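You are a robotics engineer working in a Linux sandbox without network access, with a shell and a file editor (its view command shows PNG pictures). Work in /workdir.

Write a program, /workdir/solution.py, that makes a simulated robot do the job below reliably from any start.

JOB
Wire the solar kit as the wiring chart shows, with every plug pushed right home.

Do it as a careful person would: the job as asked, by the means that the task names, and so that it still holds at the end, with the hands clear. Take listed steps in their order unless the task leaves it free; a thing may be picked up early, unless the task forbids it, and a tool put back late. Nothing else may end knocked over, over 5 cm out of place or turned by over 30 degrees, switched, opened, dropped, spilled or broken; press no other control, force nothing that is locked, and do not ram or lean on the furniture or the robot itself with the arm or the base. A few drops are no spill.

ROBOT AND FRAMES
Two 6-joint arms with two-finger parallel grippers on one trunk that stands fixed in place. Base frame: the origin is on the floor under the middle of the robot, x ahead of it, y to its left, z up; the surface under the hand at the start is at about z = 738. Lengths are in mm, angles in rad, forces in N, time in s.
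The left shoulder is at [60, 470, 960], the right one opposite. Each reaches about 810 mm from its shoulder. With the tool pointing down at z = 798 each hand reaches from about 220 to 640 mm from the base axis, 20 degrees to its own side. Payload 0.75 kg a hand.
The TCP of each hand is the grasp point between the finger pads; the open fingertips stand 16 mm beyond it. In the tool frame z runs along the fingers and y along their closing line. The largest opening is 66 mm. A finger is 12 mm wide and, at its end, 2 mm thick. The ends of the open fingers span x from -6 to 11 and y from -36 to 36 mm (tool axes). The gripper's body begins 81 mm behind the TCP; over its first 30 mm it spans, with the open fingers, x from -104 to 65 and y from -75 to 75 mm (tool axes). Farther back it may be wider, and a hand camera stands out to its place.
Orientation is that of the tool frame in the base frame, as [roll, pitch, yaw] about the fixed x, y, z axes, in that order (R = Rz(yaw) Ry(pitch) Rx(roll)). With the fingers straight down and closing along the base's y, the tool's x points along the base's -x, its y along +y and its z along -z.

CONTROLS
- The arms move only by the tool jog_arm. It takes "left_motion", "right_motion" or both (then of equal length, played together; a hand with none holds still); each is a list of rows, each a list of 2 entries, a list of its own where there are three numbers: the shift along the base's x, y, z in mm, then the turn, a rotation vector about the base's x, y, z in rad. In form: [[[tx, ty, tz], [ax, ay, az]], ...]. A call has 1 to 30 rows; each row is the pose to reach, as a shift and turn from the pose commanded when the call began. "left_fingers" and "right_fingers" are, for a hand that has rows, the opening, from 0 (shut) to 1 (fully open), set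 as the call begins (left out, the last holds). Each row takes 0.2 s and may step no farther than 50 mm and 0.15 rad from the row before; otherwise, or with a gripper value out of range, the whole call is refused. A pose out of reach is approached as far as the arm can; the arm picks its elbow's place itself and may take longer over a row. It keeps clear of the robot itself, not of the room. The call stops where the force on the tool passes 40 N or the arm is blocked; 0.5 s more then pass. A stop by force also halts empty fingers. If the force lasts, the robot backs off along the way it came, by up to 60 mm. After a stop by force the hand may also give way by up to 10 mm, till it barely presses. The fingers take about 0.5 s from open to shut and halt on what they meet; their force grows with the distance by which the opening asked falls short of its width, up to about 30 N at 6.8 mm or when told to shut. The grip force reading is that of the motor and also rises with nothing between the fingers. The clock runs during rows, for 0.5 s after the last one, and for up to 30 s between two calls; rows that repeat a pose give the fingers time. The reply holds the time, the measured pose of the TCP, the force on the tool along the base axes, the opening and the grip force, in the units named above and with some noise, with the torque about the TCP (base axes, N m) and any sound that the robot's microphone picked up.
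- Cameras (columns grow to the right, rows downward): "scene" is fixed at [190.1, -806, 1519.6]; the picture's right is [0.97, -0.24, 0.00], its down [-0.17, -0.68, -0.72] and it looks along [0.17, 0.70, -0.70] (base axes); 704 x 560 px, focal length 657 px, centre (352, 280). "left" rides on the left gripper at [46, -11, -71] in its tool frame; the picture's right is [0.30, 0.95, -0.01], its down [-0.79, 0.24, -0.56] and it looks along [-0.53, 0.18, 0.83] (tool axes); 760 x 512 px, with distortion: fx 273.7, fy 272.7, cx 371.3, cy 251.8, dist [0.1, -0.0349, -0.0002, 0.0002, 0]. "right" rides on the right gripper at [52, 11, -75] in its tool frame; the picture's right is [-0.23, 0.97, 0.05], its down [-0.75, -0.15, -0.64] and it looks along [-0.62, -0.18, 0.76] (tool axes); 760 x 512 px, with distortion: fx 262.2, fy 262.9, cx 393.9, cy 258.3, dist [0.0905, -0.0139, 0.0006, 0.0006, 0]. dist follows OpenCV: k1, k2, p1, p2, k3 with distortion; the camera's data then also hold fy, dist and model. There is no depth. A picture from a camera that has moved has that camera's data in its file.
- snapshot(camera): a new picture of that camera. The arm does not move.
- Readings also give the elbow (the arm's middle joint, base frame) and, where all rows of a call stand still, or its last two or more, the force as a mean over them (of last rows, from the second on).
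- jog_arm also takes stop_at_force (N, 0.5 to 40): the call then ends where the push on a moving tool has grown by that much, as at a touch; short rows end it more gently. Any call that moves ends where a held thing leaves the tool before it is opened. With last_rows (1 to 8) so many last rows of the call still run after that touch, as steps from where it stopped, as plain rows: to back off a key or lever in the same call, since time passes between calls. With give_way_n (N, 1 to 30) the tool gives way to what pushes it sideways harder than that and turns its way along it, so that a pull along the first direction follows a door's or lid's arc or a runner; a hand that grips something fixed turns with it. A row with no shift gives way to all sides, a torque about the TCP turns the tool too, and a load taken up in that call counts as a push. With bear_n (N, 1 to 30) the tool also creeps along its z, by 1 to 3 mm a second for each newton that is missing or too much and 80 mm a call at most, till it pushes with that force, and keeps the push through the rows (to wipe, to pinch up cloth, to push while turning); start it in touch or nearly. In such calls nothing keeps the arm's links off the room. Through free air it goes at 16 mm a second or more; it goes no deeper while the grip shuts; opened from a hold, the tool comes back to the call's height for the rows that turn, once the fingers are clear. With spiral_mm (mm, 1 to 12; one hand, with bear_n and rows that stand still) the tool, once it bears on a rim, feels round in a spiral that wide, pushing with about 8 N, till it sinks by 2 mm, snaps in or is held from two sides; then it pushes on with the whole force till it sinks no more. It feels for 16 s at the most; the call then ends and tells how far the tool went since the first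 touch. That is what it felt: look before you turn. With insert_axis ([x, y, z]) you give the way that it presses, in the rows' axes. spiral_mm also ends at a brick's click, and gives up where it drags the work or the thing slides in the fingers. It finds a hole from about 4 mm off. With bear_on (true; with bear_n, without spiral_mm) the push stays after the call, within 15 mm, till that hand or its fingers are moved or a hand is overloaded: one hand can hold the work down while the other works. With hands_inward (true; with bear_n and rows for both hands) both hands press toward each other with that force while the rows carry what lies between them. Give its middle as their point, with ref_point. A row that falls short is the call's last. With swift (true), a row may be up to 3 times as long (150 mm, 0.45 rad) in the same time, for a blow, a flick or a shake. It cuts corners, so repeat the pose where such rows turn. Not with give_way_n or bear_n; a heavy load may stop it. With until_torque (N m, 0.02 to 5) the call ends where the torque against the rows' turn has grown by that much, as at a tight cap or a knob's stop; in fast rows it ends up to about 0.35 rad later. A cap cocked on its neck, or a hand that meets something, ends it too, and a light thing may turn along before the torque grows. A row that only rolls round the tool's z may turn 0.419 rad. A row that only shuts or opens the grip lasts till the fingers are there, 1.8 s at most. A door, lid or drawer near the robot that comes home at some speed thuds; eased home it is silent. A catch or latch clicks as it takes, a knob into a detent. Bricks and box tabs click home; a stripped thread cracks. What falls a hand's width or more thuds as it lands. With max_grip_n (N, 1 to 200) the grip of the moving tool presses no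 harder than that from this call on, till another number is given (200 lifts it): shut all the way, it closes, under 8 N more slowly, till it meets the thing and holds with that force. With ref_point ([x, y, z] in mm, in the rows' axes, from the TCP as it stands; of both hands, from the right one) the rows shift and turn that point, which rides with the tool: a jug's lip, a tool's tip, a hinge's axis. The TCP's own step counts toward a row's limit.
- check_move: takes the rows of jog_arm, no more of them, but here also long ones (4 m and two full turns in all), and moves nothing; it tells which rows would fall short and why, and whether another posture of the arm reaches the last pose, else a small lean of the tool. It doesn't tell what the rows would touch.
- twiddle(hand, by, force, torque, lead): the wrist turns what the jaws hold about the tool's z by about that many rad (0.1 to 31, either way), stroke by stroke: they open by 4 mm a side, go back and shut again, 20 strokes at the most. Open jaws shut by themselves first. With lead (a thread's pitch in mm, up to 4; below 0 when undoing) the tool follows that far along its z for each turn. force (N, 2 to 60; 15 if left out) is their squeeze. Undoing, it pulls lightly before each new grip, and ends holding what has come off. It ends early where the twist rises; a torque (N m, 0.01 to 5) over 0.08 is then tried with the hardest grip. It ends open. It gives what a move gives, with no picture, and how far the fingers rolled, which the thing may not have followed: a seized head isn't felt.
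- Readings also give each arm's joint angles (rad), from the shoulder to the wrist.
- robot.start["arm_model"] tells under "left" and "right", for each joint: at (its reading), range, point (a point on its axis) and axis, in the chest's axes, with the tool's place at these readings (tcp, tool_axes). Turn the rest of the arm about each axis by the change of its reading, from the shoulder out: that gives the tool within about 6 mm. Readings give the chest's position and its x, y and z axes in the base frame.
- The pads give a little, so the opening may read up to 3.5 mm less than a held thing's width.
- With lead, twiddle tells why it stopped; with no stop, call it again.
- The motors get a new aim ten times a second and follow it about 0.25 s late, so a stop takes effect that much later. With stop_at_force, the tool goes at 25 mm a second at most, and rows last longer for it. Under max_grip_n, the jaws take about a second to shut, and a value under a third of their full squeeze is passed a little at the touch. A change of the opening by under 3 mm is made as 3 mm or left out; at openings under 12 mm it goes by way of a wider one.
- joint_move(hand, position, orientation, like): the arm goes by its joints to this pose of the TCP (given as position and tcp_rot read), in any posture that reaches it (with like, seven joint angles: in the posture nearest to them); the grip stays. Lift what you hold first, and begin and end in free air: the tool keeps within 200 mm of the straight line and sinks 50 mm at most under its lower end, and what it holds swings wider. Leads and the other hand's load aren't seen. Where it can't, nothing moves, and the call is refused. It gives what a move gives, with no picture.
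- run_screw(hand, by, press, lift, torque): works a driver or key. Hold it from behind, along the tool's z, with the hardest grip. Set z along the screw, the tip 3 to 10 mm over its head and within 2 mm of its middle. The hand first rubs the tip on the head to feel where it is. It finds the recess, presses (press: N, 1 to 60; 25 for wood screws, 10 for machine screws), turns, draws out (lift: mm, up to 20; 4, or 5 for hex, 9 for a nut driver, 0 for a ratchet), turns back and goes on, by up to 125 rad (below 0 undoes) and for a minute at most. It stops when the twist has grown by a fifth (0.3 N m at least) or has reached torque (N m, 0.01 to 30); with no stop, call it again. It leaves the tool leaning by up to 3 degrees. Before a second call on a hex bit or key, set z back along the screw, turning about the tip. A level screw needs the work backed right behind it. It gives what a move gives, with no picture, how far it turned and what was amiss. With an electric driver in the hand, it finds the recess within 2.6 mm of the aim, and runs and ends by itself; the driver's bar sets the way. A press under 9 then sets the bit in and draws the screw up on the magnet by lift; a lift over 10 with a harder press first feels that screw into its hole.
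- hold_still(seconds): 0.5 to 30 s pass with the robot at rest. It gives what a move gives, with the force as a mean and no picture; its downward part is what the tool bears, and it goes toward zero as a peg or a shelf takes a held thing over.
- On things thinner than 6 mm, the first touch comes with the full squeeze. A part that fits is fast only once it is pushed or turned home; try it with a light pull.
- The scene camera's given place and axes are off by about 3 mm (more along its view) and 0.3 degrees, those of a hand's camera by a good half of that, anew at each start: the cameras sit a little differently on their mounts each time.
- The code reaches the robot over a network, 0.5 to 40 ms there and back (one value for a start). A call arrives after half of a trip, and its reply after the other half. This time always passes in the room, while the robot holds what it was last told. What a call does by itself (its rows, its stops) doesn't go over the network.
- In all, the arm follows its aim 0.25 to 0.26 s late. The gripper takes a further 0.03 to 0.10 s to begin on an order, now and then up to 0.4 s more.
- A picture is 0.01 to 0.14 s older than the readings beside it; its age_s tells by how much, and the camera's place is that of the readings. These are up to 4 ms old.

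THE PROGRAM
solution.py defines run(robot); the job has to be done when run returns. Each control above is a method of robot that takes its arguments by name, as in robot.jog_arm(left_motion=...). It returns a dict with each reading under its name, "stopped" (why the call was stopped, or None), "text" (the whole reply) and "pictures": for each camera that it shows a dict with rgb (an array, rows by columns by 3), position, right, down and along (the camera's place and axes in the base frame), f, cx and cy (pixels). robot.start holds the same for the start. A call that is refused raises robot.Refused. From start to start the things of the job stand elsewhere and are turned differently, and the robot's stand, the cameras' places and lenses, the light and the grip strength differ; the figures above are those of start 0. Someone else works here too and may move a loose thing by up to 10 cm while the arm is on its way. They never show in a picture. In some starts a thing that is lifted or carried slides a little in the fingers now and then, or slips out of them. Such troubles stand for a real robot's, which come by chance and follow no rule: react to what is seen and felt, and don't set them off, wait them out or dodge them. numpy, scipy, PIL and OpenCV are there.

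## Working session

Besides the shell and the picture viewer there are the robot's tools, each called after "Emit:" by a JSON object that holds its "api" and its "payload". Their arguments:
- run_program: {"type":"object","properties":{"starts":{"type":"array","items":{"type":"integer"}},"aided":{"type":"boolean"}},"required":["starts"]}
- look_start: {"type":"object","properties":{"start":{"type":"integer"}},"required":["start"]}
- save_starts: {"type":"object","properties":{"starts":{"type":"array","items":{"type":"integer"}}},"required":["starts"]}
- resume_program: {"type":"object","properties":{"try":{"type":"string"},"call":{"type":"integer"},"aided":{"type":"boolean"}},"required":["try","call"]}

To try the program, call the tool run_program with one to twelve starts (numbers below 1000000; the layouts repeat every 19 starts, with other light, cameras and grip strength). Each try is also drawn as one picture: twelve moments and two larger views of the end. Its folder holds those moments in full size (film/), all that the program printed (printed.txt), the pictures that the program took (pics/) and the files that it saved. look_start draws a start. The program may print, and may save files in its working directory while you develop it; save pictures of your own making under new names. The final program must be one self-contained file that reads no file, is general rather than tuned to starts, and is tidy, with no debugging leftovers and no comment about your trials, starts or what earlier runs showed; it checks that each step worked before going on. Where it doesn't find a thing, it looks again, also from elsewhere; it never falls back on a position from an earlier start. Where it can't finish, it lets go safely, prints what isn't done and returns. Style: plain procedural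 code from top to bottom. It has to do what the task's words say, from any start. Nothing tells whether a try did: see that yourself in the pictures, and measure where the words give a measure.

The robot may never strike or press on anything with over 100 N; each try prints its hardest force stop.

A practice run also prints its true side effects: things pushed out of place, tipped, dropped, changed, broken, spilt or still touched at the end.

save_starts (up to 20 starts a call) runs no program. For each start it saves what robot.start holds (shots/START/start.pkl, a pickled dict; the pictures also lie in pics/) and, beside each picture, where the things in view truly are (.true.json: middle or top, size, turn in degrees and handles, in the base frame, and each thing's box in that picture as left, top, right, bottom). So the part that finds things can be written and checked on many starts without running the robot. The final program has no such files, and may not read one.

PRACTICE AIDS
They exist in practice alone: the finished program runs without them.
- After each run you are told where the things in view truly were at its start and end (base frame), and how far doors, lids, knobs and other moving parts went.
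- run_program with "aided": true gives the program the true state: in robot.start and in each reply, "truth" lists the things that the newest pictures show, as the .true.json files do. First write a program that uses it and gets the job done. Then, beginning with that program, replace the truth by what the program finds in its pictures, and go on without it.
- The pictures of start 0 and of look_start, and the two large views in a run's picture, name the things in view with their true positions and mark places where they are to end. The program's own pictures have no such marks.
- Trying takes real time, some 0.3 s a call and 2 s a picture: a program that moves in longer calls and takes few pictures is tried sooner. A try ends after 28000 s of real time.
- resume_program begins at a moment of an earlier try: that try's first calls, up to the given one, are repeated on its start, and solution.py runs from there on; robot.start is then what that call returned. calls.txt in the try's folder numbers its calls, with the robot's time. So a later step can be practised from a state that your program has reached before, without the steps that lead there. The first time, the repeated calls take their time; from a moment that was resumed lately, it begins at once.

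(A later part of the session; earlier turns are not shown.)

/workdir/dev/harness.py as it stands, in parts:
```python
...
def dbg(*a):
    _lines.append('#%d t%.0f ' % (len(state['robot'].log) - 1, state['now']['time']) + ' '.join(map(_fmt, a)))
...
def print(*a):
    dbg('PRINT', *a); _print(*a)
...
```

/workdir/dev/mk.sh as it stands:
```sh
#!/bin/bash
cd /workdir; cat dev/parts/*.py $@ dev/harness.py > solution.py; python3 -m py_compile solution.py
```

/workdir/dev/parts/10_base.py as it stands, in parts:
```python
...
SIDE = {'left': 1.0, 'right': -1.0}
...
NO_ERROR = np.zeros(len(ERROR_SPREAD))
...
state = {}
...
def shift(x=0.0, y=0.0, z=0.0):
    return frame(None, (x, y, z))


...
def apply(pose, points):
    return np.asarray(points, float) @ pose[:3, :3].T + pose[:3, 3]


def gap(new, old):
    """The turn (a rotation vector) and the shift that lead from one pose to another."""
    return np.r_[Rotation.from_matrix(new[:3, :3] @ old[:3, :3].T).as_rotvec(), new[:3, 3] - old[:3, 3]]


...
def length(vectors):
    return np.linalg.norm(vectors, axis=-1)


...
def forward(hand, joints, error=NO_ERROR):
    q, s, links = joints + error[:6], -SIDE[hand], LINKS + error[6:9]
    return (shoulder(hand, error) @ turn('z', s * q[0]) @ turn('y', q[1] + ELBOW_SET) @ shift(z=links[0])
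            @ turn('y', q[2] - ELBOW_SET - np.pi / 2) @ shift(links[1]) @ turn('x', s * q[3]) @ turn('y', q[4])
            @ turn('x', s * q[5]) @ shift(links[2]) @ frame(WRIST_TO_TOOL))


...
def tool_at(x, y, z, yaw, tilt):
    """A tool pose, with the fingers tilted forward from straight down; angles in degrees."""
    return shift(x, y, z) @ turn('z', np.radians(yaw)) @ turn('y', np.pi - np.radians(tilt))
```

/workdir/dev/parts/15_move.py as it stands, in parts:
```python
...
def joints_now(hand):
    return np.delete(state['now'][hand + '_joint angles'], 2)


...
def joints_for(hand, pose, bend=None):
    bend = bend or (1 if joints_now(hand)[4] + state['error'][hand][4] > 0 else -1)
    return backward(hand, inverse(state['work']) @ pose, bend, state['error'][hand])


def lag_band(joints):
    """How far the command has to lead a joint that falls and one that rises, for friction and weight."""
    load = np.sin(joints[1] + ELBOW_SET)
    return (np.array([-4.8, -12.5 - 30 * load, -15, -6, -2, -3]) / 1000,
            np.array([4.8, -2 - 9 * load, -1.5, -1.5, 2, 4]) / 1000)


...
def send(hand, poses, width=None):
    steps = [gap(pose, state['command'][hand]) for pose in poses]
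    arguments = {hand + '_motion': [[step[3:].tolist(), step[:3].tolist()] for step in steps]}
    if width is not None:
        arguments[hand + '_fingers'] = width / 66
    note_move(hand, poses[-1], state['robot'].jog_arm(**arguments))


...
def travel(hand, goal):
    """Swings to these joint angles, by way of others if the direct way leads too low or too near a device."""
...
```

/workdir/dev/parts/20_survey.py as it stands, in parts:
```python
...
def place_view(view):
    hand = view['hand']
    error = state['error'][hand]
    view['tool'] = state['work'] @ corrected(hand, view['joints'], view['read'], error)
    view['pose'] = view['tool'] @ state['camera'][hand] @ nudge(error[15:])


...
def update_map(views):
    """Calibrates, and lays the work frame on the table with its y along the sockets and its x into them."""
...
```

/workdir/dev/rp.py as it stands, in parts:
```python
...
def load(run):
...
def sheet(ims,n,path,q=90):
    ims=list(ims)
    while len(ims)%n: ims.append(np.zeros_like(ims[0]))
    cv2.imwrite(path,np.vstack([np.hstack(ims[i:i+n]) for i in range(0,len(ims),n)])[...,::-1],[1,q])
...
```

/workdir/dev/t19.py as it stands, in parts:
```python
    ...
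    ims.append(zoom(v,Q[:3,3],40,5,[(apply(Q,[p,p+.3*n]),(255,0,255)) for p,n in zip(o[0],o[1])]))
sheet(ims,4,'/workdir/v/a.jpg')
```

```bash
cd /workdir && ls runs | tail -3; grep -v guess runs/017_start0/dbg.txt | cut -c1-330 | head -120
```

```text
014_start0
015_start0
017_start0
#65 t87 row [0.1 -0.0 -0.0 -0.0 -0.1 0.1 -0.0 0.1] [-159.8 -174.9 -50.0 -50.0 -49.9 -174.9 -160.0] [39.9 39.6 39.2 39.0 39.1 38.9 38.3 37.9]
#65 t87 checkpoint
#70 t121 STEP {blue:[(-74 329 -0°) (-59 372 -10°)] white:[(-62 -267 -20°) (-27 -173 -23°)] red:[(-85 -104 23°) (-105 -73 12°)] yellow:[(-72 97 45°)]} {colour:white plug:(-62 -267 -20°) socket:3 hand:right tilt:45}
#73 t129 pick (-62 -266 -19°) -3 7 7
#75 t132 down [1.5 2.4 1.9]
#77 t134 lifted 11.90 [1.5 3.0 2.1]
#78 t134 REFUSED joint_move it found no way there; nothing moved
#78 t134 PRINT Trying again with the white lead: it found no way there; nothing moved
#85 t142 checkpoint
#91 t147 STEP {blue:[(-75 329 -2°) (-62 372 -10°)] white:[(-89 -254 -17°) (-30 -172 -20°)] red:[(-85 -104 24°) (-105 -72 11°)] yellow:[(-72 98 46°)]} {colour:white plug:(-89 -254 -17°) socket:3 hand:right tilt:45}
#94 t154 pick (-88 -253 -15°) -3 7 7
#96 t157 down [2.0 1.4 2.0]
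#98 t160 lifted 11.90 [2.8 3.1 2.2]
#99 t160 REFUSED joint_move it found no way there; nothing moved
#99 t160 PRINT Trying again with the white lead: it found no way there; nothing moved
#106 t168 checkpoint
#112 t173 STEP {blue:[(-74 329 0°) (-61 372 -10°)] white:[(-28 -172 -20°) (-114 -241 -13°)] red:[(-84 -104 24°) (-104 -73 11°)] yellow:[(-72 97 46°)]} {colour:white plug:(-114 -241 -13°) socket:3 hand:right tilt:45}
#115 t180 pick (-114 -241 -14°) -3 7 7
#117 t183 down [1.8 3.1 1.1]
#119 t186 lifted 11.90 [1.9 3.3 0.9]
#120 t186 REFUSED joint_move it found no way there; nothing moved
#120 t186 PRINT Trying again with the white lead: it found no way there; nothing moved
#127 t193 checkpoint
#133 t199 STEP {blue:[(-74 330 -1°) (-60 371 -11°)] white:[(-138 -229 -13°) (-27 -173 -18°)] red:[(-84 -104 23°) (-104 -73 12°)] yellow:[(-71 98 45°) (-80 88 39°)]} {colour:white plug:(-138 -229 -13°) socket:3 hand:right tilt:45}
#136 t206 pick (-138 -229 -12°) -3 7 7
#138 t210 down [3.3 3.0 0.6]
#140 t212 lifted 11.90 [3.3 3.1 0.5]
#142 t215 REFUSED joint_move it found no way there; nothing moved
#142 t215 PRINT Trying again with the white lead: it found no way there; nothing moved
#146 t220 checkpoint
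#152 t225 STEP {blue:[(-74 330 -1°) (-59 371 -12°)] white:[(-120 82 21°) (-16 -147 -39°)] red:[(-84 -103 20°)] yellow:[(-72 98 46°) (-200 -7 148°)]} {colour:white plug:(-120 82 21°) socket:1 hand:left tilt:40}
#154 t231 pick (-120 82 22°) -8 7 2
#156 t234 down [-0.1 -1.0 1.6]
#158 t237 lifted 11.90 [0.1 0.7 1.5]
#160 t239 in hand 0.58 [0.9 -1.7 -0.1 1.4 0.5 0.1] 11.90
#163 t243 poke [0.0 8.0] [-1.6 -0.9 8.4] [1.6 -2.0 8.5]
#166 t246 poke [0.0 0.0] [-0.9 -0.6 -1.2] [3.6 -0.4 -0.1]
#167 t247 push 9 [3.3 -0.5 0.1] [-10.2 3.4 1.6]
#168 t248 push 14 [4.1 -0.6 -0.0] [-14.2 2.5 -0.0]
#169 t249 push 19 [5.1 -1.0 -0.1] [-19.2 3.1 0.3]
#170 t249 TEXT [heard: snap]
#170 t250 push 24 [7.7 -1.0 -0.3] [-18.4 0.7 -3.0]
#174 t256 checkpoint
#179 t260 STEP {blue:[(-73 329 -3°) (-61 372 -11°)] white:[(-36 -143 -57°)] red:[(-78 -68 18°)] yellow:[(-72 97 46°)]} {colour:white plug:(-36 -143 -57°) socket:3 hand:right tilt:45}
#182 t266 pick (-35 -143 -57°) -3 7 7
#184 t269 down [1.3 2.1 6.8]
#186 t271 lifted 11.90 [-1.3 2.3 6.7]
#189 t273 in hand 0.76 [-1.0 -1.5 -1.5 0.1 -0.5 -0.1] 11.90
#192 t277 poke [0.0 8.0] [-0.8 -1.3 8.2] [0.1 0.6 6.7]
#195 t280 poke [0.0 0.0] [-2.0 1.4 0.1] [3.1 -0.0 0.6]
#196 t282 push 9 [4.7 -0.3 0.4] [-10.6 -1.8 1.5]
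#197 t282 TEXT [heard: snap]
#197 t283 push 14 [8.3 -0.5 1.6] [-11.7 -1.8 -1.9]
#201 t288 checkpoint
#206 t291 STEP {blue:[(-74 329 0°) (-60 371 -12°)] white:[] red:[(-75 -4 16°) (-113 2 79°)] yellow:[(-72 98 45°)]} {colour:blue plug:(-60 371 -12°) hand:left tilt:45 spot:(-240 -40 -23°)}
#209 t298 pick (-61 372 -10°) 1 7 2
#211 t301 down [0.5 -3.8 1.9]
#213 t303 lifted 11.90 [2.7 0.6 1.9]
#214 t303 REFUSED joint_move it found no way there; nothing moved
#214 t303 PRINT Trying again with the blue lead: it found no way there; nothing moved
#221 t310 checkpoint
#227 t316 STEP {blue:[(-74 329 -2°) (-90 378 -14°)] white:[] red:[(-110 2 37°) (-74 -5 19°)] yellow:[(-71 98 46°)]} {colour:blue plug:(-74 329 -2°) hand:left tilt:45 spot:(-220 20 0°)}
#230 t323 pick (-73 330 -2°) -3 7 7
#232 t326 down [0.5 -2.7 1.9]
#234 t328 lifted 11.90 [0.9 -2.9 2.0]
#235 t328 REFUSED joint_move it found no way there; nothing moved
#235 t328 PRINT Trying again with the blue lead: it found no way there; nothing moved
#242 t336 checkpoint
#248 t342 STEP {blue:[(-102 325 -4°) (-90 378 -14°)] white:[] red:[(-111 1 33°) (-74 -5 19°)] yellow:[(-72 98 44°)]} {colour:blue plug:(-90 378 -14°) hand:left tilt:45 spot:(-220 20 0°)}
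#251 t348 pick (-89 378 -15°) -8 7 7
#253 t351 down [1.5 -2.9 2.0]
#255 t354 lifted 11.90 [2.6 -1.6 2.1]
#256 t354 REFUSED joint_move it found no way there; nothing moved
#256 t354 PRINT Trying again with the blue lead: it found no way there; nothing moved
#263 t361 checkpoint
#269 t367 STEP {blue:[(-103 325 -3°) (-118 381 -17°)] white:[] red:[(-111 2 36°) (-74 -5 19°)] yellow:[(-71 97 44°)]} {colour:blue plug:(-118 381 -17°) hand:left tilt:45 spot:(-240 -40 -23°)}
#272 t374 pick (-118 381 -17°) -3 7 7
#274 t377 down [1.0 -3.0 2.0]
#276 t380 lifted 11.90 [2.7 -0.4 2.2]
#277 t380 REFUSED joint_move it found no way there; nothing moved
#277 t380 PRINT Trying again with the blue lead: it found no way there; nothing moved
#282 t384 TEXT [left hand out of reach, approached as far as the arm can: row 3 (row 3: the arm would meet the robot's body; short by 13.0 mm and 0.0 rad)]
#284 t387 checkpoint
#290 t393 STEP {blue:[(-149 383 -19°) (-102 325 -3°)] white:[] red:[(-109 1 36°) (-75 -6 18°)] yellow:[(-72 97 45°)]} {colour:blue plug:(-102 325 -3°) hand:left tilt:45 spot:(-220 20 0°)}
#293 t399 pick (-101 325 -3°) -3 7 2
#295 t402 down [0.1 -3.8 2.0]
#297 t405 lifted 11.90 [1.4 0.2 2.0]
#298 t405 REFUSED joint_move it found no way there; nothing moved
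#298 t405 PRINT Trying again with the blue lead: it found no way there; nothing moved
#305 t412 checkpoint
#310 t416 STEP {blue:[(-148 383 -19°) (-132 323 -5°)] white:[] red:[(-111 1 36°) (-75 -5 18°)] yellow:[(-72 97 45°)]} {colour:blue plug:(-148 383 -19°) hand:left tilt:45 spot:(-240 -40 -23°)}
#312 t422 REFUSED joint_move it found no way there; nothing moved
#312 t422 PRINT Trying again with the blue lead: it found no way there; nothing moved
#314 t423 checkpoint
#319 t427 STEP {blue:[(-149 383 -19°) (-132 324 -5°)] white:[] red:[(-111 1 34°) (-74 -5 20°)] yellow:[(-72 98 45°)]} {colour:blue plug:(-132 324 -5°) hand:left tilt:45 spot:(-220 20 0°)}
#322 t434 pick (-130 323 -3°) -3 7 5
#324 t437 down [0.3 -2.7 2.2]
#326 t439 lifted 11.90 [1.0 -2.2 2.3]
#327 t439 REFUSED joint_move it found no way there; nothing moved
#327 t439 PRINT Trying again with the blue lead: it found no way there; nothing moved
#330 t441 TEXT [the left wrist leant on something, up to 27 N]
#331 t442 TEXT [the left wrist leant on something, up to 28 N]
#332 t443 TEXT [left hand out of reach, approached as far as the arm can: row 3 (row 3: the arm would meet the robot's body; short by 9.0 mm and 0.0 rad) the left wrist leant on something, up to 26 N]
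#334 t446 checkpoint
#339 t451 STEP {blue:[(-160 321 -5°) (-149 383 -19°)] white:[] red:[(-110 1 35°) (-75 -6 18°)] yellow:[(-72 97 45°)]} {colour:blue plug:(-160 321 -5°) hand:left tilt:45 spot:(-220 20 0°)}
#341 t455 REFUSED joint_move it found no way there; nothing moved
#341 t455 PRINT Trying again with the blue lead: it found no way there; nothing moved
#343 t457 checkpoint
#348 t461 STEP {blue:[(-149 384 -20°) (-160 321 -4°)] white:[] red:[(-109 1 36°) (-74 -5 19°)] yellow:[(-72 97 44°)]} {colour:red plug:(-109 1 36°) socket:5 hand:right tilt:45}
#352 t469 pick (-74 -4 14°) 1 7 7
#354 t472 down [0.2 1.9 1.7]
#356 t474 lifted 16.80 [1.1 2.2 1.1]
#357 t474 REFUSED joint_move it found no way there; nothing moved
#357 t474 PRINT Trying again with the red lead: it found no way there; nothing moved
#364 t483 checkpoint
#370 t488 STEP {blue:[(-161 320 -3°) (-149 383 -19°)] white:[] red:[] yellow:[(-72 97 45°)]} {colour:yellow plug:(-72 97 45°) socket:2 hand:right tilt:50}
#372 t494 pick (-71 99 44°) -3 7 7
#374 t497 down [-0.4 0.4 1.1]
#376 t499 lifted 11.90 [0.0 2.1 1.0]
#377 t499 REFUSED joint_move it found no way there; nothing moved
```

View /workdir/runs/017_start0/film.png

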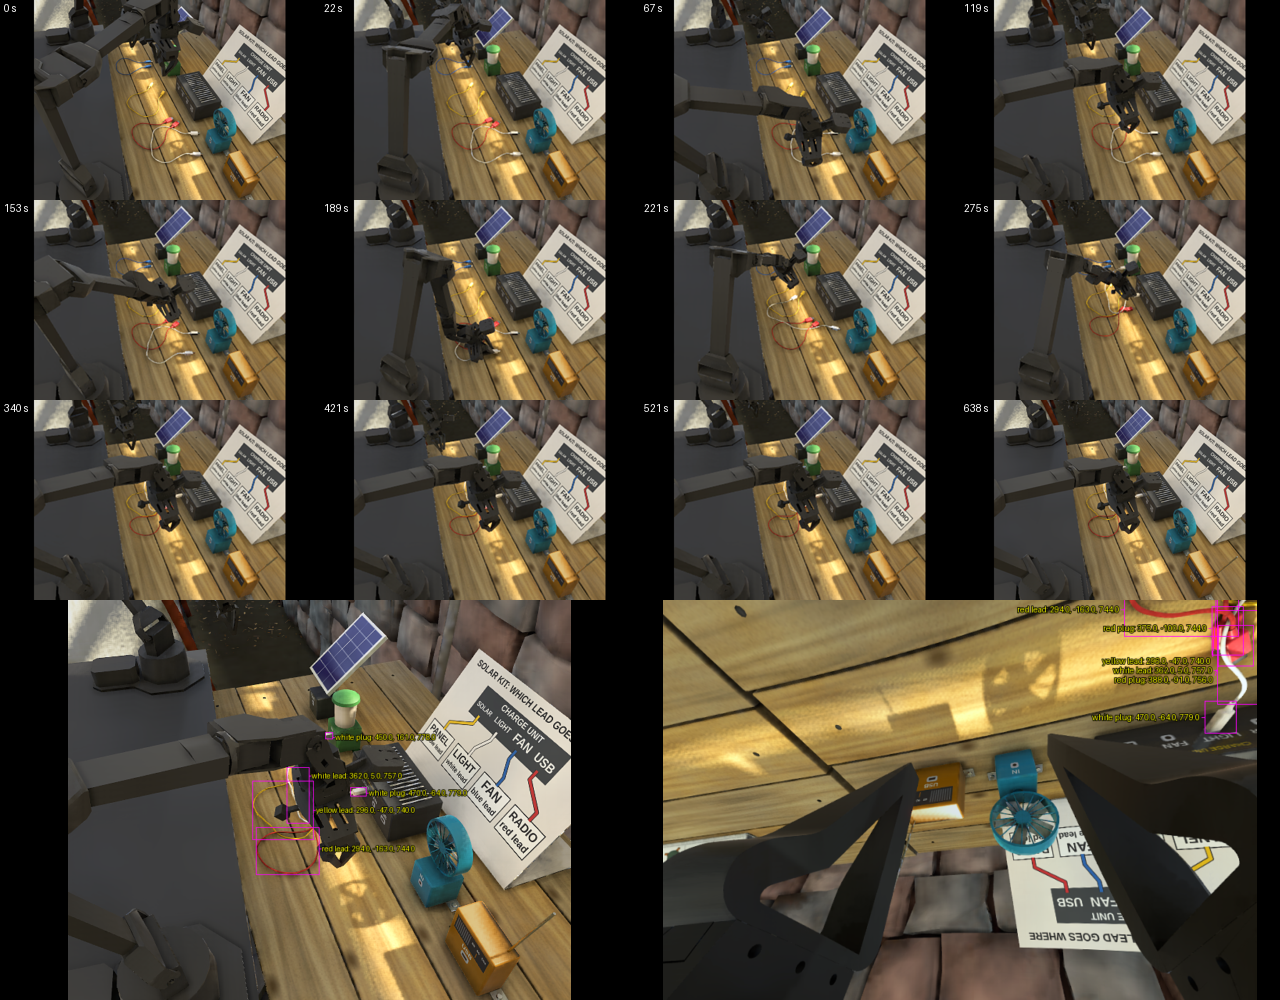

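```bash
cd /workdir && cat > dev/t21.py <<'E'
exec(open('/workdir/dev/rp.py').read())
np.set_printoptions(precision=2)
log=pickle.load(open('/workdir/runs/017_start0/log.pkl','rb'))
for i,(n,a,r) in enumerate(log):
    if n=='joint_move':
        h=a['hand']; q0=np.delete(now[h+'_joint angles'],2); q1=np.delete(a['like'],2)
        P=[forward(h,q0+t*(q1-q0)) for t in np.linspace(0,1,21)]
        cam=np.array([apply(p,[65,0,-90]) for p in P]); k=cam[:,0].argmin()
        if isinstance(r,str) or (i>60 and cam[:,0].min()<250 and cam[:,2].min()<900) or now[h+'_width']<20: print(i,h[0],'REF' if isinstance(r,str) else 'ok ','w%.0f'%now[h+'_width'],P[0][:3,3].round(),P[-1][:3,3].round(),'cam',cam[0].round(),cam[-1].round(),'minz %.0f %.0f'%(min(p[2,3] for p in P),cam[:,2].min()),q0[3:],q1[3:])
    if not isinstance(r,str) and 'left_position' in r: now=r
E
python3 dev/t21.py | head -50; grep -n "leant\|reach" runs/017_start0/dbg.txt | cut -c1-250
```

```text
64 r ok  w66 [ 417. -404.  838.] [ 321. -380. 1012.] cam [ 306. -412.  846.] [ 237. -381. 1084.] minz 838 846 [ 0.22 -0.52 -0.06] [-0.11  1.18  0.4 ]
78 r REF w12 [ 413. -344.  813.] [ 435. -121.  896.] cam [ 306. -317.  828.] [ 332. -155.  920.] minz 813 828 [ 1.27 -0.61 -0.49] [ 0.03 -0.04  0.75]
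79 r ok  w12 [ 413. -344.  813.] [ 418. -341.  821.] cam [ 306. -317.  828.] [ 311. -314.  834.] minz 813 828 [ 1.27 -0.61 -0.49] [ 1.27 -0.61 -0.49]
86 r ok  w66 [ 385. -334.  818.] [324. -44. 901.] cam [ 278. -308.  833.] [ 245. -100.  955.] minz 818 833 [ 1.32 -0.64 -0.46] [0.54 0.38 0.35]
99 r REF w12 [ 385. -336.  812.] [374. -46. 859.] cam [ 278. -315.  828.] [ 285. -107.  887.] minz 812 828 [ 1.23 -0.63 -0.42] [-0.07  0.06  0.64]
100 r ok  w12 [ 385. -336.  812.] [ 390. -332.  819.] cam [ 278. -315.  828.] [ 282. -311.  833.] minz 812 828 [ 1.23 -0.63 -0.42] [ 1.23 -0.63 -0.42]
107 r ok  w66 [ 359. -326.  818.] [303. -43. 896.] cam [ 251. -306.  833.] [225. -99. 952.] minz 818 833 [ 1.3  -0.66 -0.39] [0.53 0.37 0.38]
120 r REF w12 [ 359. -327.  812.] [362. -68. 890.] cam [ 250. -310.  827.] [ 266. -118.  915.] minz 812 827 [ 1.24 -0.66 -0.36] [ 0.15 -0.05  0.66]
121 r ok  w12 [ 359. -327.  812.] [ 363. -323.  818.] cam [ 250. -310.  827.] [ 254. -306.  832.] minz 812 827 [ 1.24 -0.66 -0.36] [ 1.24 -0.66 -0.36]
128 r ok  w66 [ 334. -318.  816.] [279. -36. 892.] cam [ 225. -301.  832.] [203. -94. 950.] minz 816 832 [ 1.33 -0.69 -0.34] [0.55 0.35 0.4 ]
135 r ok  w66 [ 342. -218.  906.] [ 336. -316.  817.] cam [ 249. -258.  951.] [ 227. -298.  832.] minz 817 832 [0.58 0.25 0.05] [ 1.34 -0.7  -0.35]
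141 r ok  w12 [ 333. -319.  812.] [368. -17. 929.] cam [ 224. -303.  828.] [284. -90. 928.] minz 812 828 [ 1.31 -0.69 -0.34] [-0.22 -0.14  0.7 ]
142 r REF w12 [362. -21. 916.] [429. -61. 828.] cam [278. -94. 919.] [319. -69. 842.] minz 824 842 [-0.19 -0.13  0.67] [-1.22  0.69  1.95]
143 r ok  w12 [362. -21. 916.] [364. -19. 929.] cam [278. -94. 919.] [280. -92. 929.] minz 916 919 [-0.19 -0.13  0.67] [-0.2  -0.13  0.67]
148 r ok  w66 [343.  -3. 840.] [ 294.  -59. 1015.] cam [259. -53. 892.] [ 208.  -62. 1086.] minz 840 892 [-0.16  0.44  0.85] [-0.23  1.39  1.15]
153 l ok  w66 [ 255.  384. 1006.] [338. -31. 833.] cam [ 174.  375. 1082.] [240. -78. 856.] minz 833 856 [-0.16  1.3   0.65] [-0.73  1.49  1.88]
159 l ok  w12 [330. -26. 815.] [409. 154. 830.] cam [234. -77. 838.] [301. 146. 852.] minz 815 838 [-0.72  1.52  1.89] [-1.16  0.71  1.97]
175 l ok  w66 [418. 162. 852.] [ 287.   65. 1018.] cam [310. 153. 880.] [ 202.   57. 1090.] minz 852 880 [-1.    0.72  1.77] [-0.23  1.46  1.25]
187 r ok  w12 [ 446. -199.  815.] [ 441. -130.  840.] cam [ 379. -112.  829.] [340. -87. 858.] minz 815 829 [-0.85  1.25  2.3 ] [-1.01  0.94  2.13]
188 r ok  w12 [ 439. -136.  822.] [424. -62. 834.] cam [339. -91. 842.] [314. -70. 848.] minz 822 842 [-1.    0.94  2.13] [-1.21  0.7   1.94]
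202 r ok  w66 [430. -67. 850.] [ 294.  -59. 1015.] cam [321. -78. 869.] [ 208.  -62. 1086.] minz 850 869 [-1.08  0.68  1.76] [-0.23  1.39  1.15]
208 l ok  w66 [310. 228. 908.] [362. 272. 813.] cam [224. 275. 960.] [254. 290. 831.] minz 813 831 [0.4  0.39 0.13] [ 0.99 -0.53 -0.42]
214 l REF w12 [363. 277. 807.] [296. -62. 918.] cam [255. 293. 827.] [214.   7. 947.] minz 807 827 [ 1.01 -0.53 -0.43] [0.01 0.21 0.8 ]
215 l ok  w12 [363. 277. 807.] [367. 273. 815.] cam [255. 293. 827.] [259. 289. 833.] minz 807 827 [ 1.01 -0.53 -0.43] [ 1.01 -0.53 -0.43]
222 l ok  w66 [334. 277. 811.] [276.  48. 884.] cam [226. 294. 831.] [205. 106. 946.] minz 811 831 [ 1.04 -0.56 -0.39] [0.4  0.45 0.43]
229 l ok  w66 [307. 163. 938.] [352. 220. 815.] cam [222. 220. 980.] [242. 220. 833.] minz 815 833 [0.68 0.34 0.01] [ 1.54 -0.65 -0.66]
235 l REF w12 [352. 224. 810.] [192. -96. 903.] cam [242. 224. 829.] [143.  -2. 937.] minz 810 829 [ 1.55 -0.64 -0.67] [0.29 0.38 0.25]
236 l ok  w12 [352. 224. 810.] [355. 219. 818.] cam [242. 224. 829.] [245. 219. 836.] minz 810 829 [ 1.55 -0.64 -0.67] [ 1.54 -0.64 -0.67]
243 l ok  w66 [324. 217. 813.] [236. -22. 914.] cam [214. 218. 832.] [171.  49. 968.] minz 813 832 [ 1.59 -0.66 -0.63] [0.68 0.4  0.31]
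250 l ok  w66 [293. 231. 900.] [331. 278. 812.] cam [208. 278. 954.] [223. 301. 830.] minz 812 830 [0.39 0.37 0.17] [ 0.95 -0.57 -0.34]
256 l REF w12 [325. 283. 806.] [263. -94. 925.] cam [218. 306. 826.] [190. -21. 965.] minz 806 826 [ 0.91 -0.57 -0.3 ] [0.19 0.4  0.68]
257 l ok  w12 [325. 283. 806.] [328. 278. 813.] cam [218. 306. 826.] [221. 302. 830.] minz 806 826 [ 0.91 -0.57 -0.3 ] [ 0.9  -0.57 -0.3 ]
264 l ok  w66 [296. 282. 810.] [251.  54. 875.] cam [190. 308. 829.] [182. 112. 939.] minz 809 829 [ 0.97 -0.61 -0.28] [0.37 0.43 0.49]
271 l ok  w66 [276. 230. 893.] [302. 281. 811.] cam [192. 279. 948.] [195. 308. 830.] minz 811 830 [0.39 0.36 0.19] [ 0.93 -0.61 -0.28]
277 l REF w12 [301. 285. 807.] [ 227. -111.  958.] cam [195. 313. 827.] [163. -20. 963.] minz 807 827 [ 0.89 -0.61 -0.26] [-0.07  0.1   0.67]
278 l ok  w12 [301. 285. 807.] [304. 280. 813.] cam [195. 313. 827.] [198. 308. 831.] minz 807 827 [ 0.89 -0.61 -0.26] [ 0.89 -0.61 -0.26]
285 l ok  w66 [282. 280. 791.] [245.  57. 850.] cam [176. 310. 810.] [175. 111. 917.] minz 787 810 [ 0.84 -0.69 -0.1 ] [0.3  0.39 0.57]
292 l ok  w66 [345. 347. 936.] [330. 221. 822.] cam [245. 307. 965.] [220. 220. 834.] minz 822 834 [-0.85  1.01  1.58] [-1.57  0.73  2.52]
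298 l REF w12 [330. 227. 815.] [237. -91. 830.] cam [219. 225. 829.] [ 127. -101.  843.] minz 815 829 [-1.57  0.73  2.53] [-0.85  1.38  1.83]
299 l ok  w12 [330. 227. 815.] [332. 221. 823.] cam [219. 225. 829.] [222. 220. 835.] minz 815 829 [-1.57  0.73  2.53] [-1.58  0.73  2.53]
306 l ok  w66 [302. 220. 819.] [ 287.   65. 1018.] cam [192. 219. 832.] [ 202.   57. 1090.] minz 819 832 [-1.52  0.77  2.57] [-0.23  1.46  1.25]
312 l REF w66 [255. 224. 887.] [271. 282. 810.] cam [174. 275. 943.] [166. 314. 829.] minz 810 829 [0.39 0.33 0.23] [ 0.97 -0.65 -0.23]
321 l ok  w66 [331. 341. 932.] [301. 217. 821.] cam [231. 303. 962.] [190. 220. 833.] minz 821 833 [-0.83  1.03  1.59] [-1.53  0.76  2.56]
327 l REF w12 [302. 222. 817.] [237. -91. 830.] cam [191. 222. 831.] [ 127. -101.  843.] minz 817 831 [-1.51  0.76  2.55] [-0.85  1.38  1.83]
328 l ok  w12 [302. 222. 817.] [304. 216. 824.] cam [191. 222. 831.] [194. 217. 837.] minz 817 831 [-1.51  0.76  2.55] [-1.51  0.76  2.55]
335 l ok  w66 [287. 218. 814.] [ 287.   65. 1018.] cam [177. 217. 827.] [ 202.   57. 1090.] minz 814 827 [-1.52  0.78  2.64] [-0.23  1.46  1.25]
341 l REF w66 [315. 332. 928.] [272. 212. 821.] cam [216. 295. 960.] [162. 215. 833.] minz 821 833 [-0.8   1.05  1.61] [-1.45  0.8   2.58]
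349 r ok  w66 [ 320. -380. 1006.] [ 351. -117.  818.] cam [ 238. -381. 1080.] [ 267. -188.  834.] minz 818 834 [-0.11  1.18  0.4 ] [ 0.56 -0.32 -0.34]
357 r REF w17 [ 382. -109.  809.] [482.  -2. 984.] cam [ 278. -144.  825.] [386. -56. 974.] minz 809 825 [ 1.43 -0.48 -0.86] [-0.22 -0.01  0.79]
358 r ok  w17 [ 382. -109.  809.] [ 385. -103.  821.] cam [ 278. -144.  825.] [ 281. -139.  834.] minz 809 825 [ 1.43 -0.48 -0.86] [ 1.43 -0.48 -0.86]
227:#282 t384 TEXT [left hand out of reach, approached as far as the arm can: row 3 (row 3: the arm would meet the robot's body; short by 13.0 mm and 0.0 rad)]
278:#330 t441 TEXT [the left wrist leant on something, up to 27 N]
279:#331 t442 TEXT [the left wrist leant on something, up to 28 N]
280:#332 t443 TEXT [left hand out of reach, approached as far as the arm can: row 3 (row 3: the arm would meet the robot's body; short by 9.0 mm and 0.0 rad) the left wrist leant on something, up to 26 N]
386:#419 t549 PRINT Trying again with the red lead: out of reachException ignored on flushing sys.stdout:
BrokenPipeError: [Errno 32] Broken pipe
```

```bash
cd /workdir && cat > dev/exp3.py <<'E'

RESUME=('017_start0',65)
def resumed():
    r=state['robot']; h='left'
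    def ok(pose):
        up=shift(z=70)@pose
        rows=[gap(p,state['command'][h]) for p in (up,pose)]
        t=r.check_move(**{h+'_motion':[[s[3:].tolist(),s[:3].tolist()] for s in rows]})['text']
        return t
    for tilt,y in ((45,150),(20,150),(0,150),(45,330),(20,450)):
        for x in ((350,330,315,300,285,260) if tilt else (230,200,180,160)):
            t=ok(tool_at(x,y,755,0,tilt)); dbg(tilt,x,y,[l[:160] for l in t.split('\n') if not l.startswith(('left_','right_','chest','time'))])
    def rows_to(goal):
        start=joints_now(h); a,b=forward(h,start),forward(h,goal)
        P=[forward(h,start+t*(goal-start)) for t in np.linspace(0,1,21)]
        st=np.array([gap(q,p) for p,q in zip(P,P[1:])])*20
        n=int(min(30,2+1.57*max(length(st[:,3:]).max()/45,length(st[:,:3]).max()/.135)))
        Q=[start+t*(goal-start) for t in (1-np.cos(np.pi*np.arange(1,n+1)/n))/2]
        t0=state['now']['time']
        send(h,[forward(h,q+np.mean(lag_band(q),0)) for q in Q])
        dbg('flip',n,state['now']['time']-t0,start[3:],goal[3:],100*(joints_now(h)-goal))
    def J(x,y,z,yaw,tilt):
        return min((joints_for(h,tool_at(x,y,z,yaw,tilt),b) for b in (1,-1)),key=lambda q:abs(q[3]))
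    travel(h,J(-100,330,110,0,45))
    for p in ((-110,60,110,0,45),(-100,370,110,-10,45),(-100,250,110,0,45),(-100,410,110,0,45),(-120,100,110,-40,20),(-100,320,110,-30,50),(-120,50,110,20,40),(-100,410,110,0,50)):
        rows_to(J(*p))
E
dev/mk.sh dev/exp3.py
```

```text
(no output)
```

Emit:
{"api": "resume_program", "payload": {"try": "017_start0", "call": 65}}

```text
start 0: the program ran to its end; ended at 136 s after 37 calls; force stops 0; side effects: none; picture: runs/018_start0/film.png
truly, at the start (base frame, mm): yellow lead middle [305.0, -41.0, 740.0]; yellow plug middle [366.0, 77.0, 744.0], turned -40.0 degrees; yellow plug middle [409.0, 4.0, 744.0], turned -39.0 degrees; white lead middle [351.0, -279.0, 741.0]; white plug middle [476.0, -261.0, 744.0], turned -105.0 degrees; white plug middle [451.0, -357.0, 744.0], turned -105.0 degrees; blue lead middle [276.0, 271.0, 740.0]; blue plug middle [394.0, 278.0, 744.0], turned -96.0 degrees; blue plug middle [385.0, 234.0, 744.0], turned -87.0 degrees; red lead middle [297.0, -223.0, 742.0]; red plug middle [391.0, -168.0, 744.0], turned -73.0 degrees; red plug middle [414.0, -198.0, 744.0], turned -61.0 degrees
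truly, at the end (base frame, mm): yellow lead middle [305.0, -41.0, 740.0]; yellow plug middle [366.0, 77.0, 744.0], turned -40.0 degrees; yellow plug middle [409.0, 4.0, 744.0], turned -39.0 degrees; white lead middle [351.0, -279.0, 741.0]; white plug middle [476.0, -261.0, 744.0], turned -105.0 degrees; white plug middle [451.0, -357.0, 744.0], turned -105.0 degrees; blue lead middle [276.0, 271.0, 740.0]; blue plug middle [394.0, 278.0, 744.0], turned -96.0 degrees; blue plug middle [385.0, 234.0, 744.0], turned -87.0 degrees; red lead middle [297.0, -223.0, 742.0]; red plug middle [391.0, -168.0, 744.0], turned -73.0 degrees; red plug middle [414.0, -198.0, 744.0], turned -61.0 degrees
```

```bash
cd /workdir && d=$(ls -d runs/* | tail -1); echo $d; cut -c1-260 $d/dbg.txt; sed -n 60,72p runs/017_start0/calls.txt | cut -c1-150
```

```text
runs/018_start0
#1 t88 45 350 150 [every row is in reach]
#2 t88 45 330 150 [every row is in reach]
#3 t88 45 315 150 [every row is in reach]
#4 t88 45 300 150 [left hand would fall short: row 2 (row 2: the arm would meet the robot's body; short by 12.0 mm and 0.0 rad; another posture of the arm reaches the last pose)]
#5 t88 45 285 150 [left hand would fall short: row 2 (row 2: the arm would meet the robot's body; short by 14.0 mm and 0.0 rad; no clear posture reaches the last pose from here; i]
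#6 t88 45 260 150 [left hand would fall short: row 1, 2 (row 1: the arm would meet the robot's body; short by 5.0 mm and 0.017 rad; no clear posture reaches the last pose from her]
#7 t88 20 350 150 [every row is in reach]
#8 t88 20 330 150 [every row is in reach]
#9 t88 20 315 150 [every row is in reach]
#10 t88 20 300 150 [every row is in reach]
#11 t88 20 285 150 [every row is in reach]
#12 t88 20 260 150 [left hand would fall short: row 2 (row 2: the arm would meet the robot's body; short by 30.0 mm and 0.0 rad; no clear posture reaches the last pose from here; i]
#13 t88 0 230 150 [left hand would fall short: row 2 (row 2: the arm would meet the robot's body; short by 13.0 mm and 0.0 rad; no clear posture reaches the last pose from here; i]
#14 t88 0 200 150 [left hand would fall short: row 2 (row 2: the arm would meet the robot's body; short by 41.0 mm and 0.0 rad; no clear posture reaches the last pose from here; i]
#15 t88 0 180 150 [left hand would fall short: row 1, 2 (row 1: the arm would meet the robot's body; short by 30.0 mm and 0.017 rad; no clear posture reaches the last pose from he]
#16 t88 0 160 150 [left hand would fall short: row 1, 2 (row 1: the arm would meet the robot's body; short by 52.0 mm and 0.035 rad; no clear posture reaches the last pose from he]
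#17 t88 45 350 330 [left hand would fall short: row 2 (row 2: joint 6 at its end (1 is at the shoulder); short by 8.0 mm and 0.0 rad; another posture of the arm reaches the last po]
#18 t88 45 330 330 [left hand would fall short: row 2 (row 2: joint 6 at its end (1 is at the shoulder); short by 17.0 mm and 0.0 rad; another posture of the arm reaches the last p]
#19 t88 45 315 330 [left hand would fall short: row 2 (row 2: joint 6 at its end (1 is at the shoulder); short by 23.0 mm and 0.0 rad; another posture of the arm reaches the last p]
#20 t88 45 300 330 [left hand would fall short: row 2 (row 2: joint 6 at its end (1 is at the shoulder); short by 29.0 mm and 0.0 rad; another posture of the arm reaches the last p]
#21 t88 45 285 330 [left hand would fall short: row 2 (row 2: joint 6 at its end (1 is at the shoulder); short by 33.0 mm and 0.0 rad; no clear posture reaches the last pose from h]
#22 t88 45 260 330 [left hand would fall short: row 2 (row 2: the arm would meet the robot's body; short by 72.0 mm and 0.0 rad; no clear posture reaches the last pose from here)]
#23 t88 20 350 450 [left hand would fall short: row 2 (row 2: the arm can't take that pose from this posture; short by 21.0 mm and 0.0 rad; another posture of the arm reaches the l]
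#24 t88 20 330 450 [left hand would fall short: row 2 (row 2: the arm can't take that pose from this posture; short by 31.0 mm and 0.0 rad; another posture of the arm reaches the l]
#25 t88 20 315 450 [left hand would fall short: row 2 (row 2: the arm can't take that pose from this posture; short by 32.0 mm and 0.0 rad; another posture of the arm reaches the l]
#26 t88 20 300 450 [left hand would fall short: row 2 (row 2: the arm can't take that pose from this posture; short by 41.0 mm and 0.0 rad; another posture of the arm reaches the l]
#27 t88 20 285 450 [left hand would fall short: row 2 (row 2: the arm can't take that pose from this posture; short by 43.0 mm and 0.0 rad; another posture of the arm reaches the l]
#28 t88 20 260 450 [left hand would fall short: row 2 (row 2: the arm can't take that pose from this posture; short by 44.0 mm and 0.0 rad; no clear posture reaches the last pose f]
#30 t94 flip 14 3.30 [-1.4 0.7 2.2] [-0.9 1.2 1.7] [-0.5 -1.7 1.6 -0.3 -0.6 0.4]
#31 t100 flip 30 6.60 [-0.9 1.2 1.7] [1.3 -0.5 -0.8] [0.7 0.7 -0.8 -0.0 0.3 0.3]
#32 t107 flip 30 6.50 [1.3 -0.5 -0.8] [-1.2 0.8 2.1] [-0.7 -1.0 0.4 0.8 -0.2 -1.1]
#33 t113 flip 30 6.60 [-1.2 0.8 2.1] [1.5 -0.6 -0.7] [0.2 -0.2 -0.8 -0.2 1.2 -0.4]
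#34 t119 flip 26 5.70 [1.5 -0.6 -0.7] [-0.2 0.8 0.5] [-0.7 -1.4 1.1 0.1 -0.1 -1.1]
#35 t123 flip 16 3.80 [-0.2 0.8 0.5] [0.7 -0.4 -0.4] [0.8 0.2 -0.5 -0.3 0.7 0.5]
#36 t129 flip 30 6.70 [0.7 -0.4 -0.4] [-0.7 1.7 1.6] [-0.6 -4.5 8.7 0.3 -3.3 2.4]
#37 t136 flip 30 6.60 [-0.7 1.7 1.6] [1.3 -0.7 -0.6] [0.5 0.3 -0.9 -0.3 0.8 0.6]
60 82.3 s joint_move
61 82.6 s snapshot
62 84.3 s joint_move
63 84.5 s snapshot
64 87.2 s joint_move
65 87.5 s snapshot
66 119.3 s joint_move
67 119.6 s snapshot
68 121.4 s joint_move
69 121.7 s snapshot
70 122.0 s snapshot
71 126.8 s joint_move
72 128.6 s joint_move
```

```bash
cd /workdir && cat > dev/t22.py <<'E'
exec(open('/workdir/dev/rp.py').read())
c=json.load(open('/workdir/start0/pics/000_scene.json')); 
for u,v in ((193,71),(305,559),(240,290)):
    d=np.array(c['along'])+(u-c['cx'])/c['f']*np.array(c['right'])+(v-c['cy'])/c['f']*np.array(c['down']); p=np.array(c['position'])
    print([ (p+d*(z-p[2])/d[2]).round() for z in (800,833)])
V,T,log=load('017_start0'); S=dict(state)
import cProfile,pstats
state.update(work=shift(z=-738),error=dict.fromkeys(SIDE,NO_ERROR)); state.pop('sockets')
for v in V: place_view(v)
pr=cProfile.Profile(); pr.enable(); t=time.process_time(); t1=time.time()
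update_map(V[:16]); update_map(V[:30])
pr.disable(); print(time.process_time()-t,time.time()-t1)
pstats.Stats(pr).sort_stats('tottime').print_stats(8)
E
python3 dev/t22.py | cut -c1-150; grep -n "guess yellow\|guess red" runs/017_start0/dbg.txt | sed -n '1,8p;150,175p'; grep check runs/017_start0/dbg.txt | tail -8
```

```text
[array([177., 680., 800.]), array([177., 612., 833.])]
[array([ 213., -500.,  800.]), array([ 212., -514.,  833.])]
[array([195., -68., 800.]), array([ 195., -102.,  833.])]
118.784886332 76.3547203540802
         2054393 function calls (2054129 primitive calls) in 76.355 seconds

   Ordered by: internal time
   List reduced from 339 to 8 due to restriction <8>

   ncalls  tottime  percall  cumtime  percall filename:lineno(function)
      435   55.227    0.127   55.227    0.127 {findEssentialMat}
      435    5.632    0.013    5.632    0.013 {method 'argpartition' of 'numpy.ndarray' objects}
        2    3.128    1.564   69.632   34.816 /workdir/dev/parts/20_survey.py:61(link_features)
       30    2.998    0.100    2.998    0.100 {method 'detectAndCompute' of 'cv2.Feature2D' objects}
      780    2.512    0.003    2.512    0.003 {findContours}
      435    2.364    0.005    2.364    0.005 {method 'argmax' of 'numpy.ndarray' objects}
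       30    1.450    0.048    4.704    0.157 /workdir/dev/parts/20_survey.py:166(find_rings)
    38258    0.423    0.000    0.423    0.000 {method 'reduce' of 'numpy.ufunc' objects}


9:#70 t121 guess red (-83 -102 24°) 0.90 0.80
10:#70 t121 guess red (-102 -72 12°) 0.80 0.71
11:#70 t121 guess red (-144 -77 -180°) 0.50 0.51
12:#70 t121 guess yellow (-70 98 36°) 0.80 0.74
13:#70 t121 guess yellow (-202 132 -168°) 0.54 0.53
14:#70 t121 guess yellow (-269 454 -84°) 0.35 0.34
15:#70 t121 guess yellow (-268 482 84°) 0.24 0.23
33:#91 t147 guess red (-83 -102 24°) 0.92 0.81
399:#433 t567 guess yellow (-166 -35 0°) 0.52 0.51
400:#433 t567 guess yellow (-217 5 -60°) 0.37 0.40
405:#444 t578 guess red (-118 -6 24°) 0.64 0.60
406:#444 t578 guess red (-92 24 48°) 0.51 0.48
407:#444 t578 guess red (-190 -125 0°) 0.39 0.40
408:#444 t578 guess yellow (-204 -20 144°) 0.72 0.69
409:#444 t578 guess yellow (-167 -32 0°) 0.64 0.63
410:#444 t578 guess yellow (-150 342 -96°) 0.29 0.33
411:#444 t578 guess yellow (-170 145 -180°) 0.56 0.60
413:#447 t584 guess yellow (-204 -24 144°) 0.54 0.55
414:#447 t584 guess yellow (-172 -33 0°) 0.43 0.41
415:#447 t584 guess yellow (-214 -30 168°) 0 0
416:#447 t584 guess yellow (-157 -19 48°) 0.41 0.41
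421:#457 t593 guess red (-118 -6 24°) 0.63 0.58
422:#457 t593 guess red (-94 22 48°) 0.53 0.48
423:#457 t593 guess red (-190 -125 0°) 0.40 0.38
424:#457 t593 guess red (-202 -10 156°) 0.46 0.55
425:#457 t593 guess yellow (-204 -20 144°) 0.72 0.69
426:#457 t593 guess yellow (-176 -32 -12°) 0.65 0.63
427:#457 t593 guess yellow (-168 145 -180°) 0.60 0.60
428:#457 t593 guess yellow (-150 342 -96°) 0.29 0.30
430:#460 t600 guess yellow (-235 28 120°) 0.39 0.40
431:#460 t600 guess yellow (-201 -23 144°) 0.59 0.57
432:#460 t600 guess yellow (-166 -35 0°) 0.51 0.52
433:#460 t600 guess yellow (-217 4 -60°) 0.38 0.41
438:#471 t611 guess red (-119 -5 -144°) 0.58 0.58
#494 t638 check 4 0.27 [4.3 -0.2 0.0]
#494 t638 check 6 0.26 [5.1 -0.5 0.0]
#494 t638 check 1 0.83 [-0.2 -0.6 0.0]
#494 t638 check 3 0.81 [-0.3 -1.0 0.0]
#494 t638 check 5 0.26 [-2.7 -0.3 0.0]
#494 t638 check 7 0.38 [8.7 -0.8 0.0]
#494 t638 check 0 0.24 [3.1 -0.8 0.0]
#494 t638 check 2 0.25 [3.5 -0.8 0.0]
```

```bash
cd /workdir && cat > dev/sc.py <<'E'
# sc.py run "[calls]" scale : show the pictures of these calls
exec(open('/workdir/dev/rp.py').read())
V,T,log=load(sys.argv[1]+'*' if '_' not in sys.argv[1] else sys.argv[1])
idx=eval(sys.argv[2]); sc=float(sys.argv[3]) if len(sys.argv)>3 else .5
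ims=[]
for v in V:
    if v['call'] in idx:
        im=cv2.resize(v['rgb'][::-1,::-1],None,fx=sc,fy=sc,interpolation=cv2.INTER_AREA)
        im=np.ascontiguousarray(im[int(170*sc):])
        cv2.putText(im,f"{v['hand']} #{v['call']} t{v['time']:.0f}",(3,14),0,.5,(0,255,0),1); ims.append(im)
if os.path.exists('/workdir/v/a.jpg'): os.remove('/workdir/v/a.jpg')
sheet(ims,min(len(ims),int(2/sc+.01)),'/workdir/v/a.jpg')
E
python3 dev/sc.py 017 "[67,69,70,152,149,151,439,441,443,444,447]" 1
```

```text
(no output)
```

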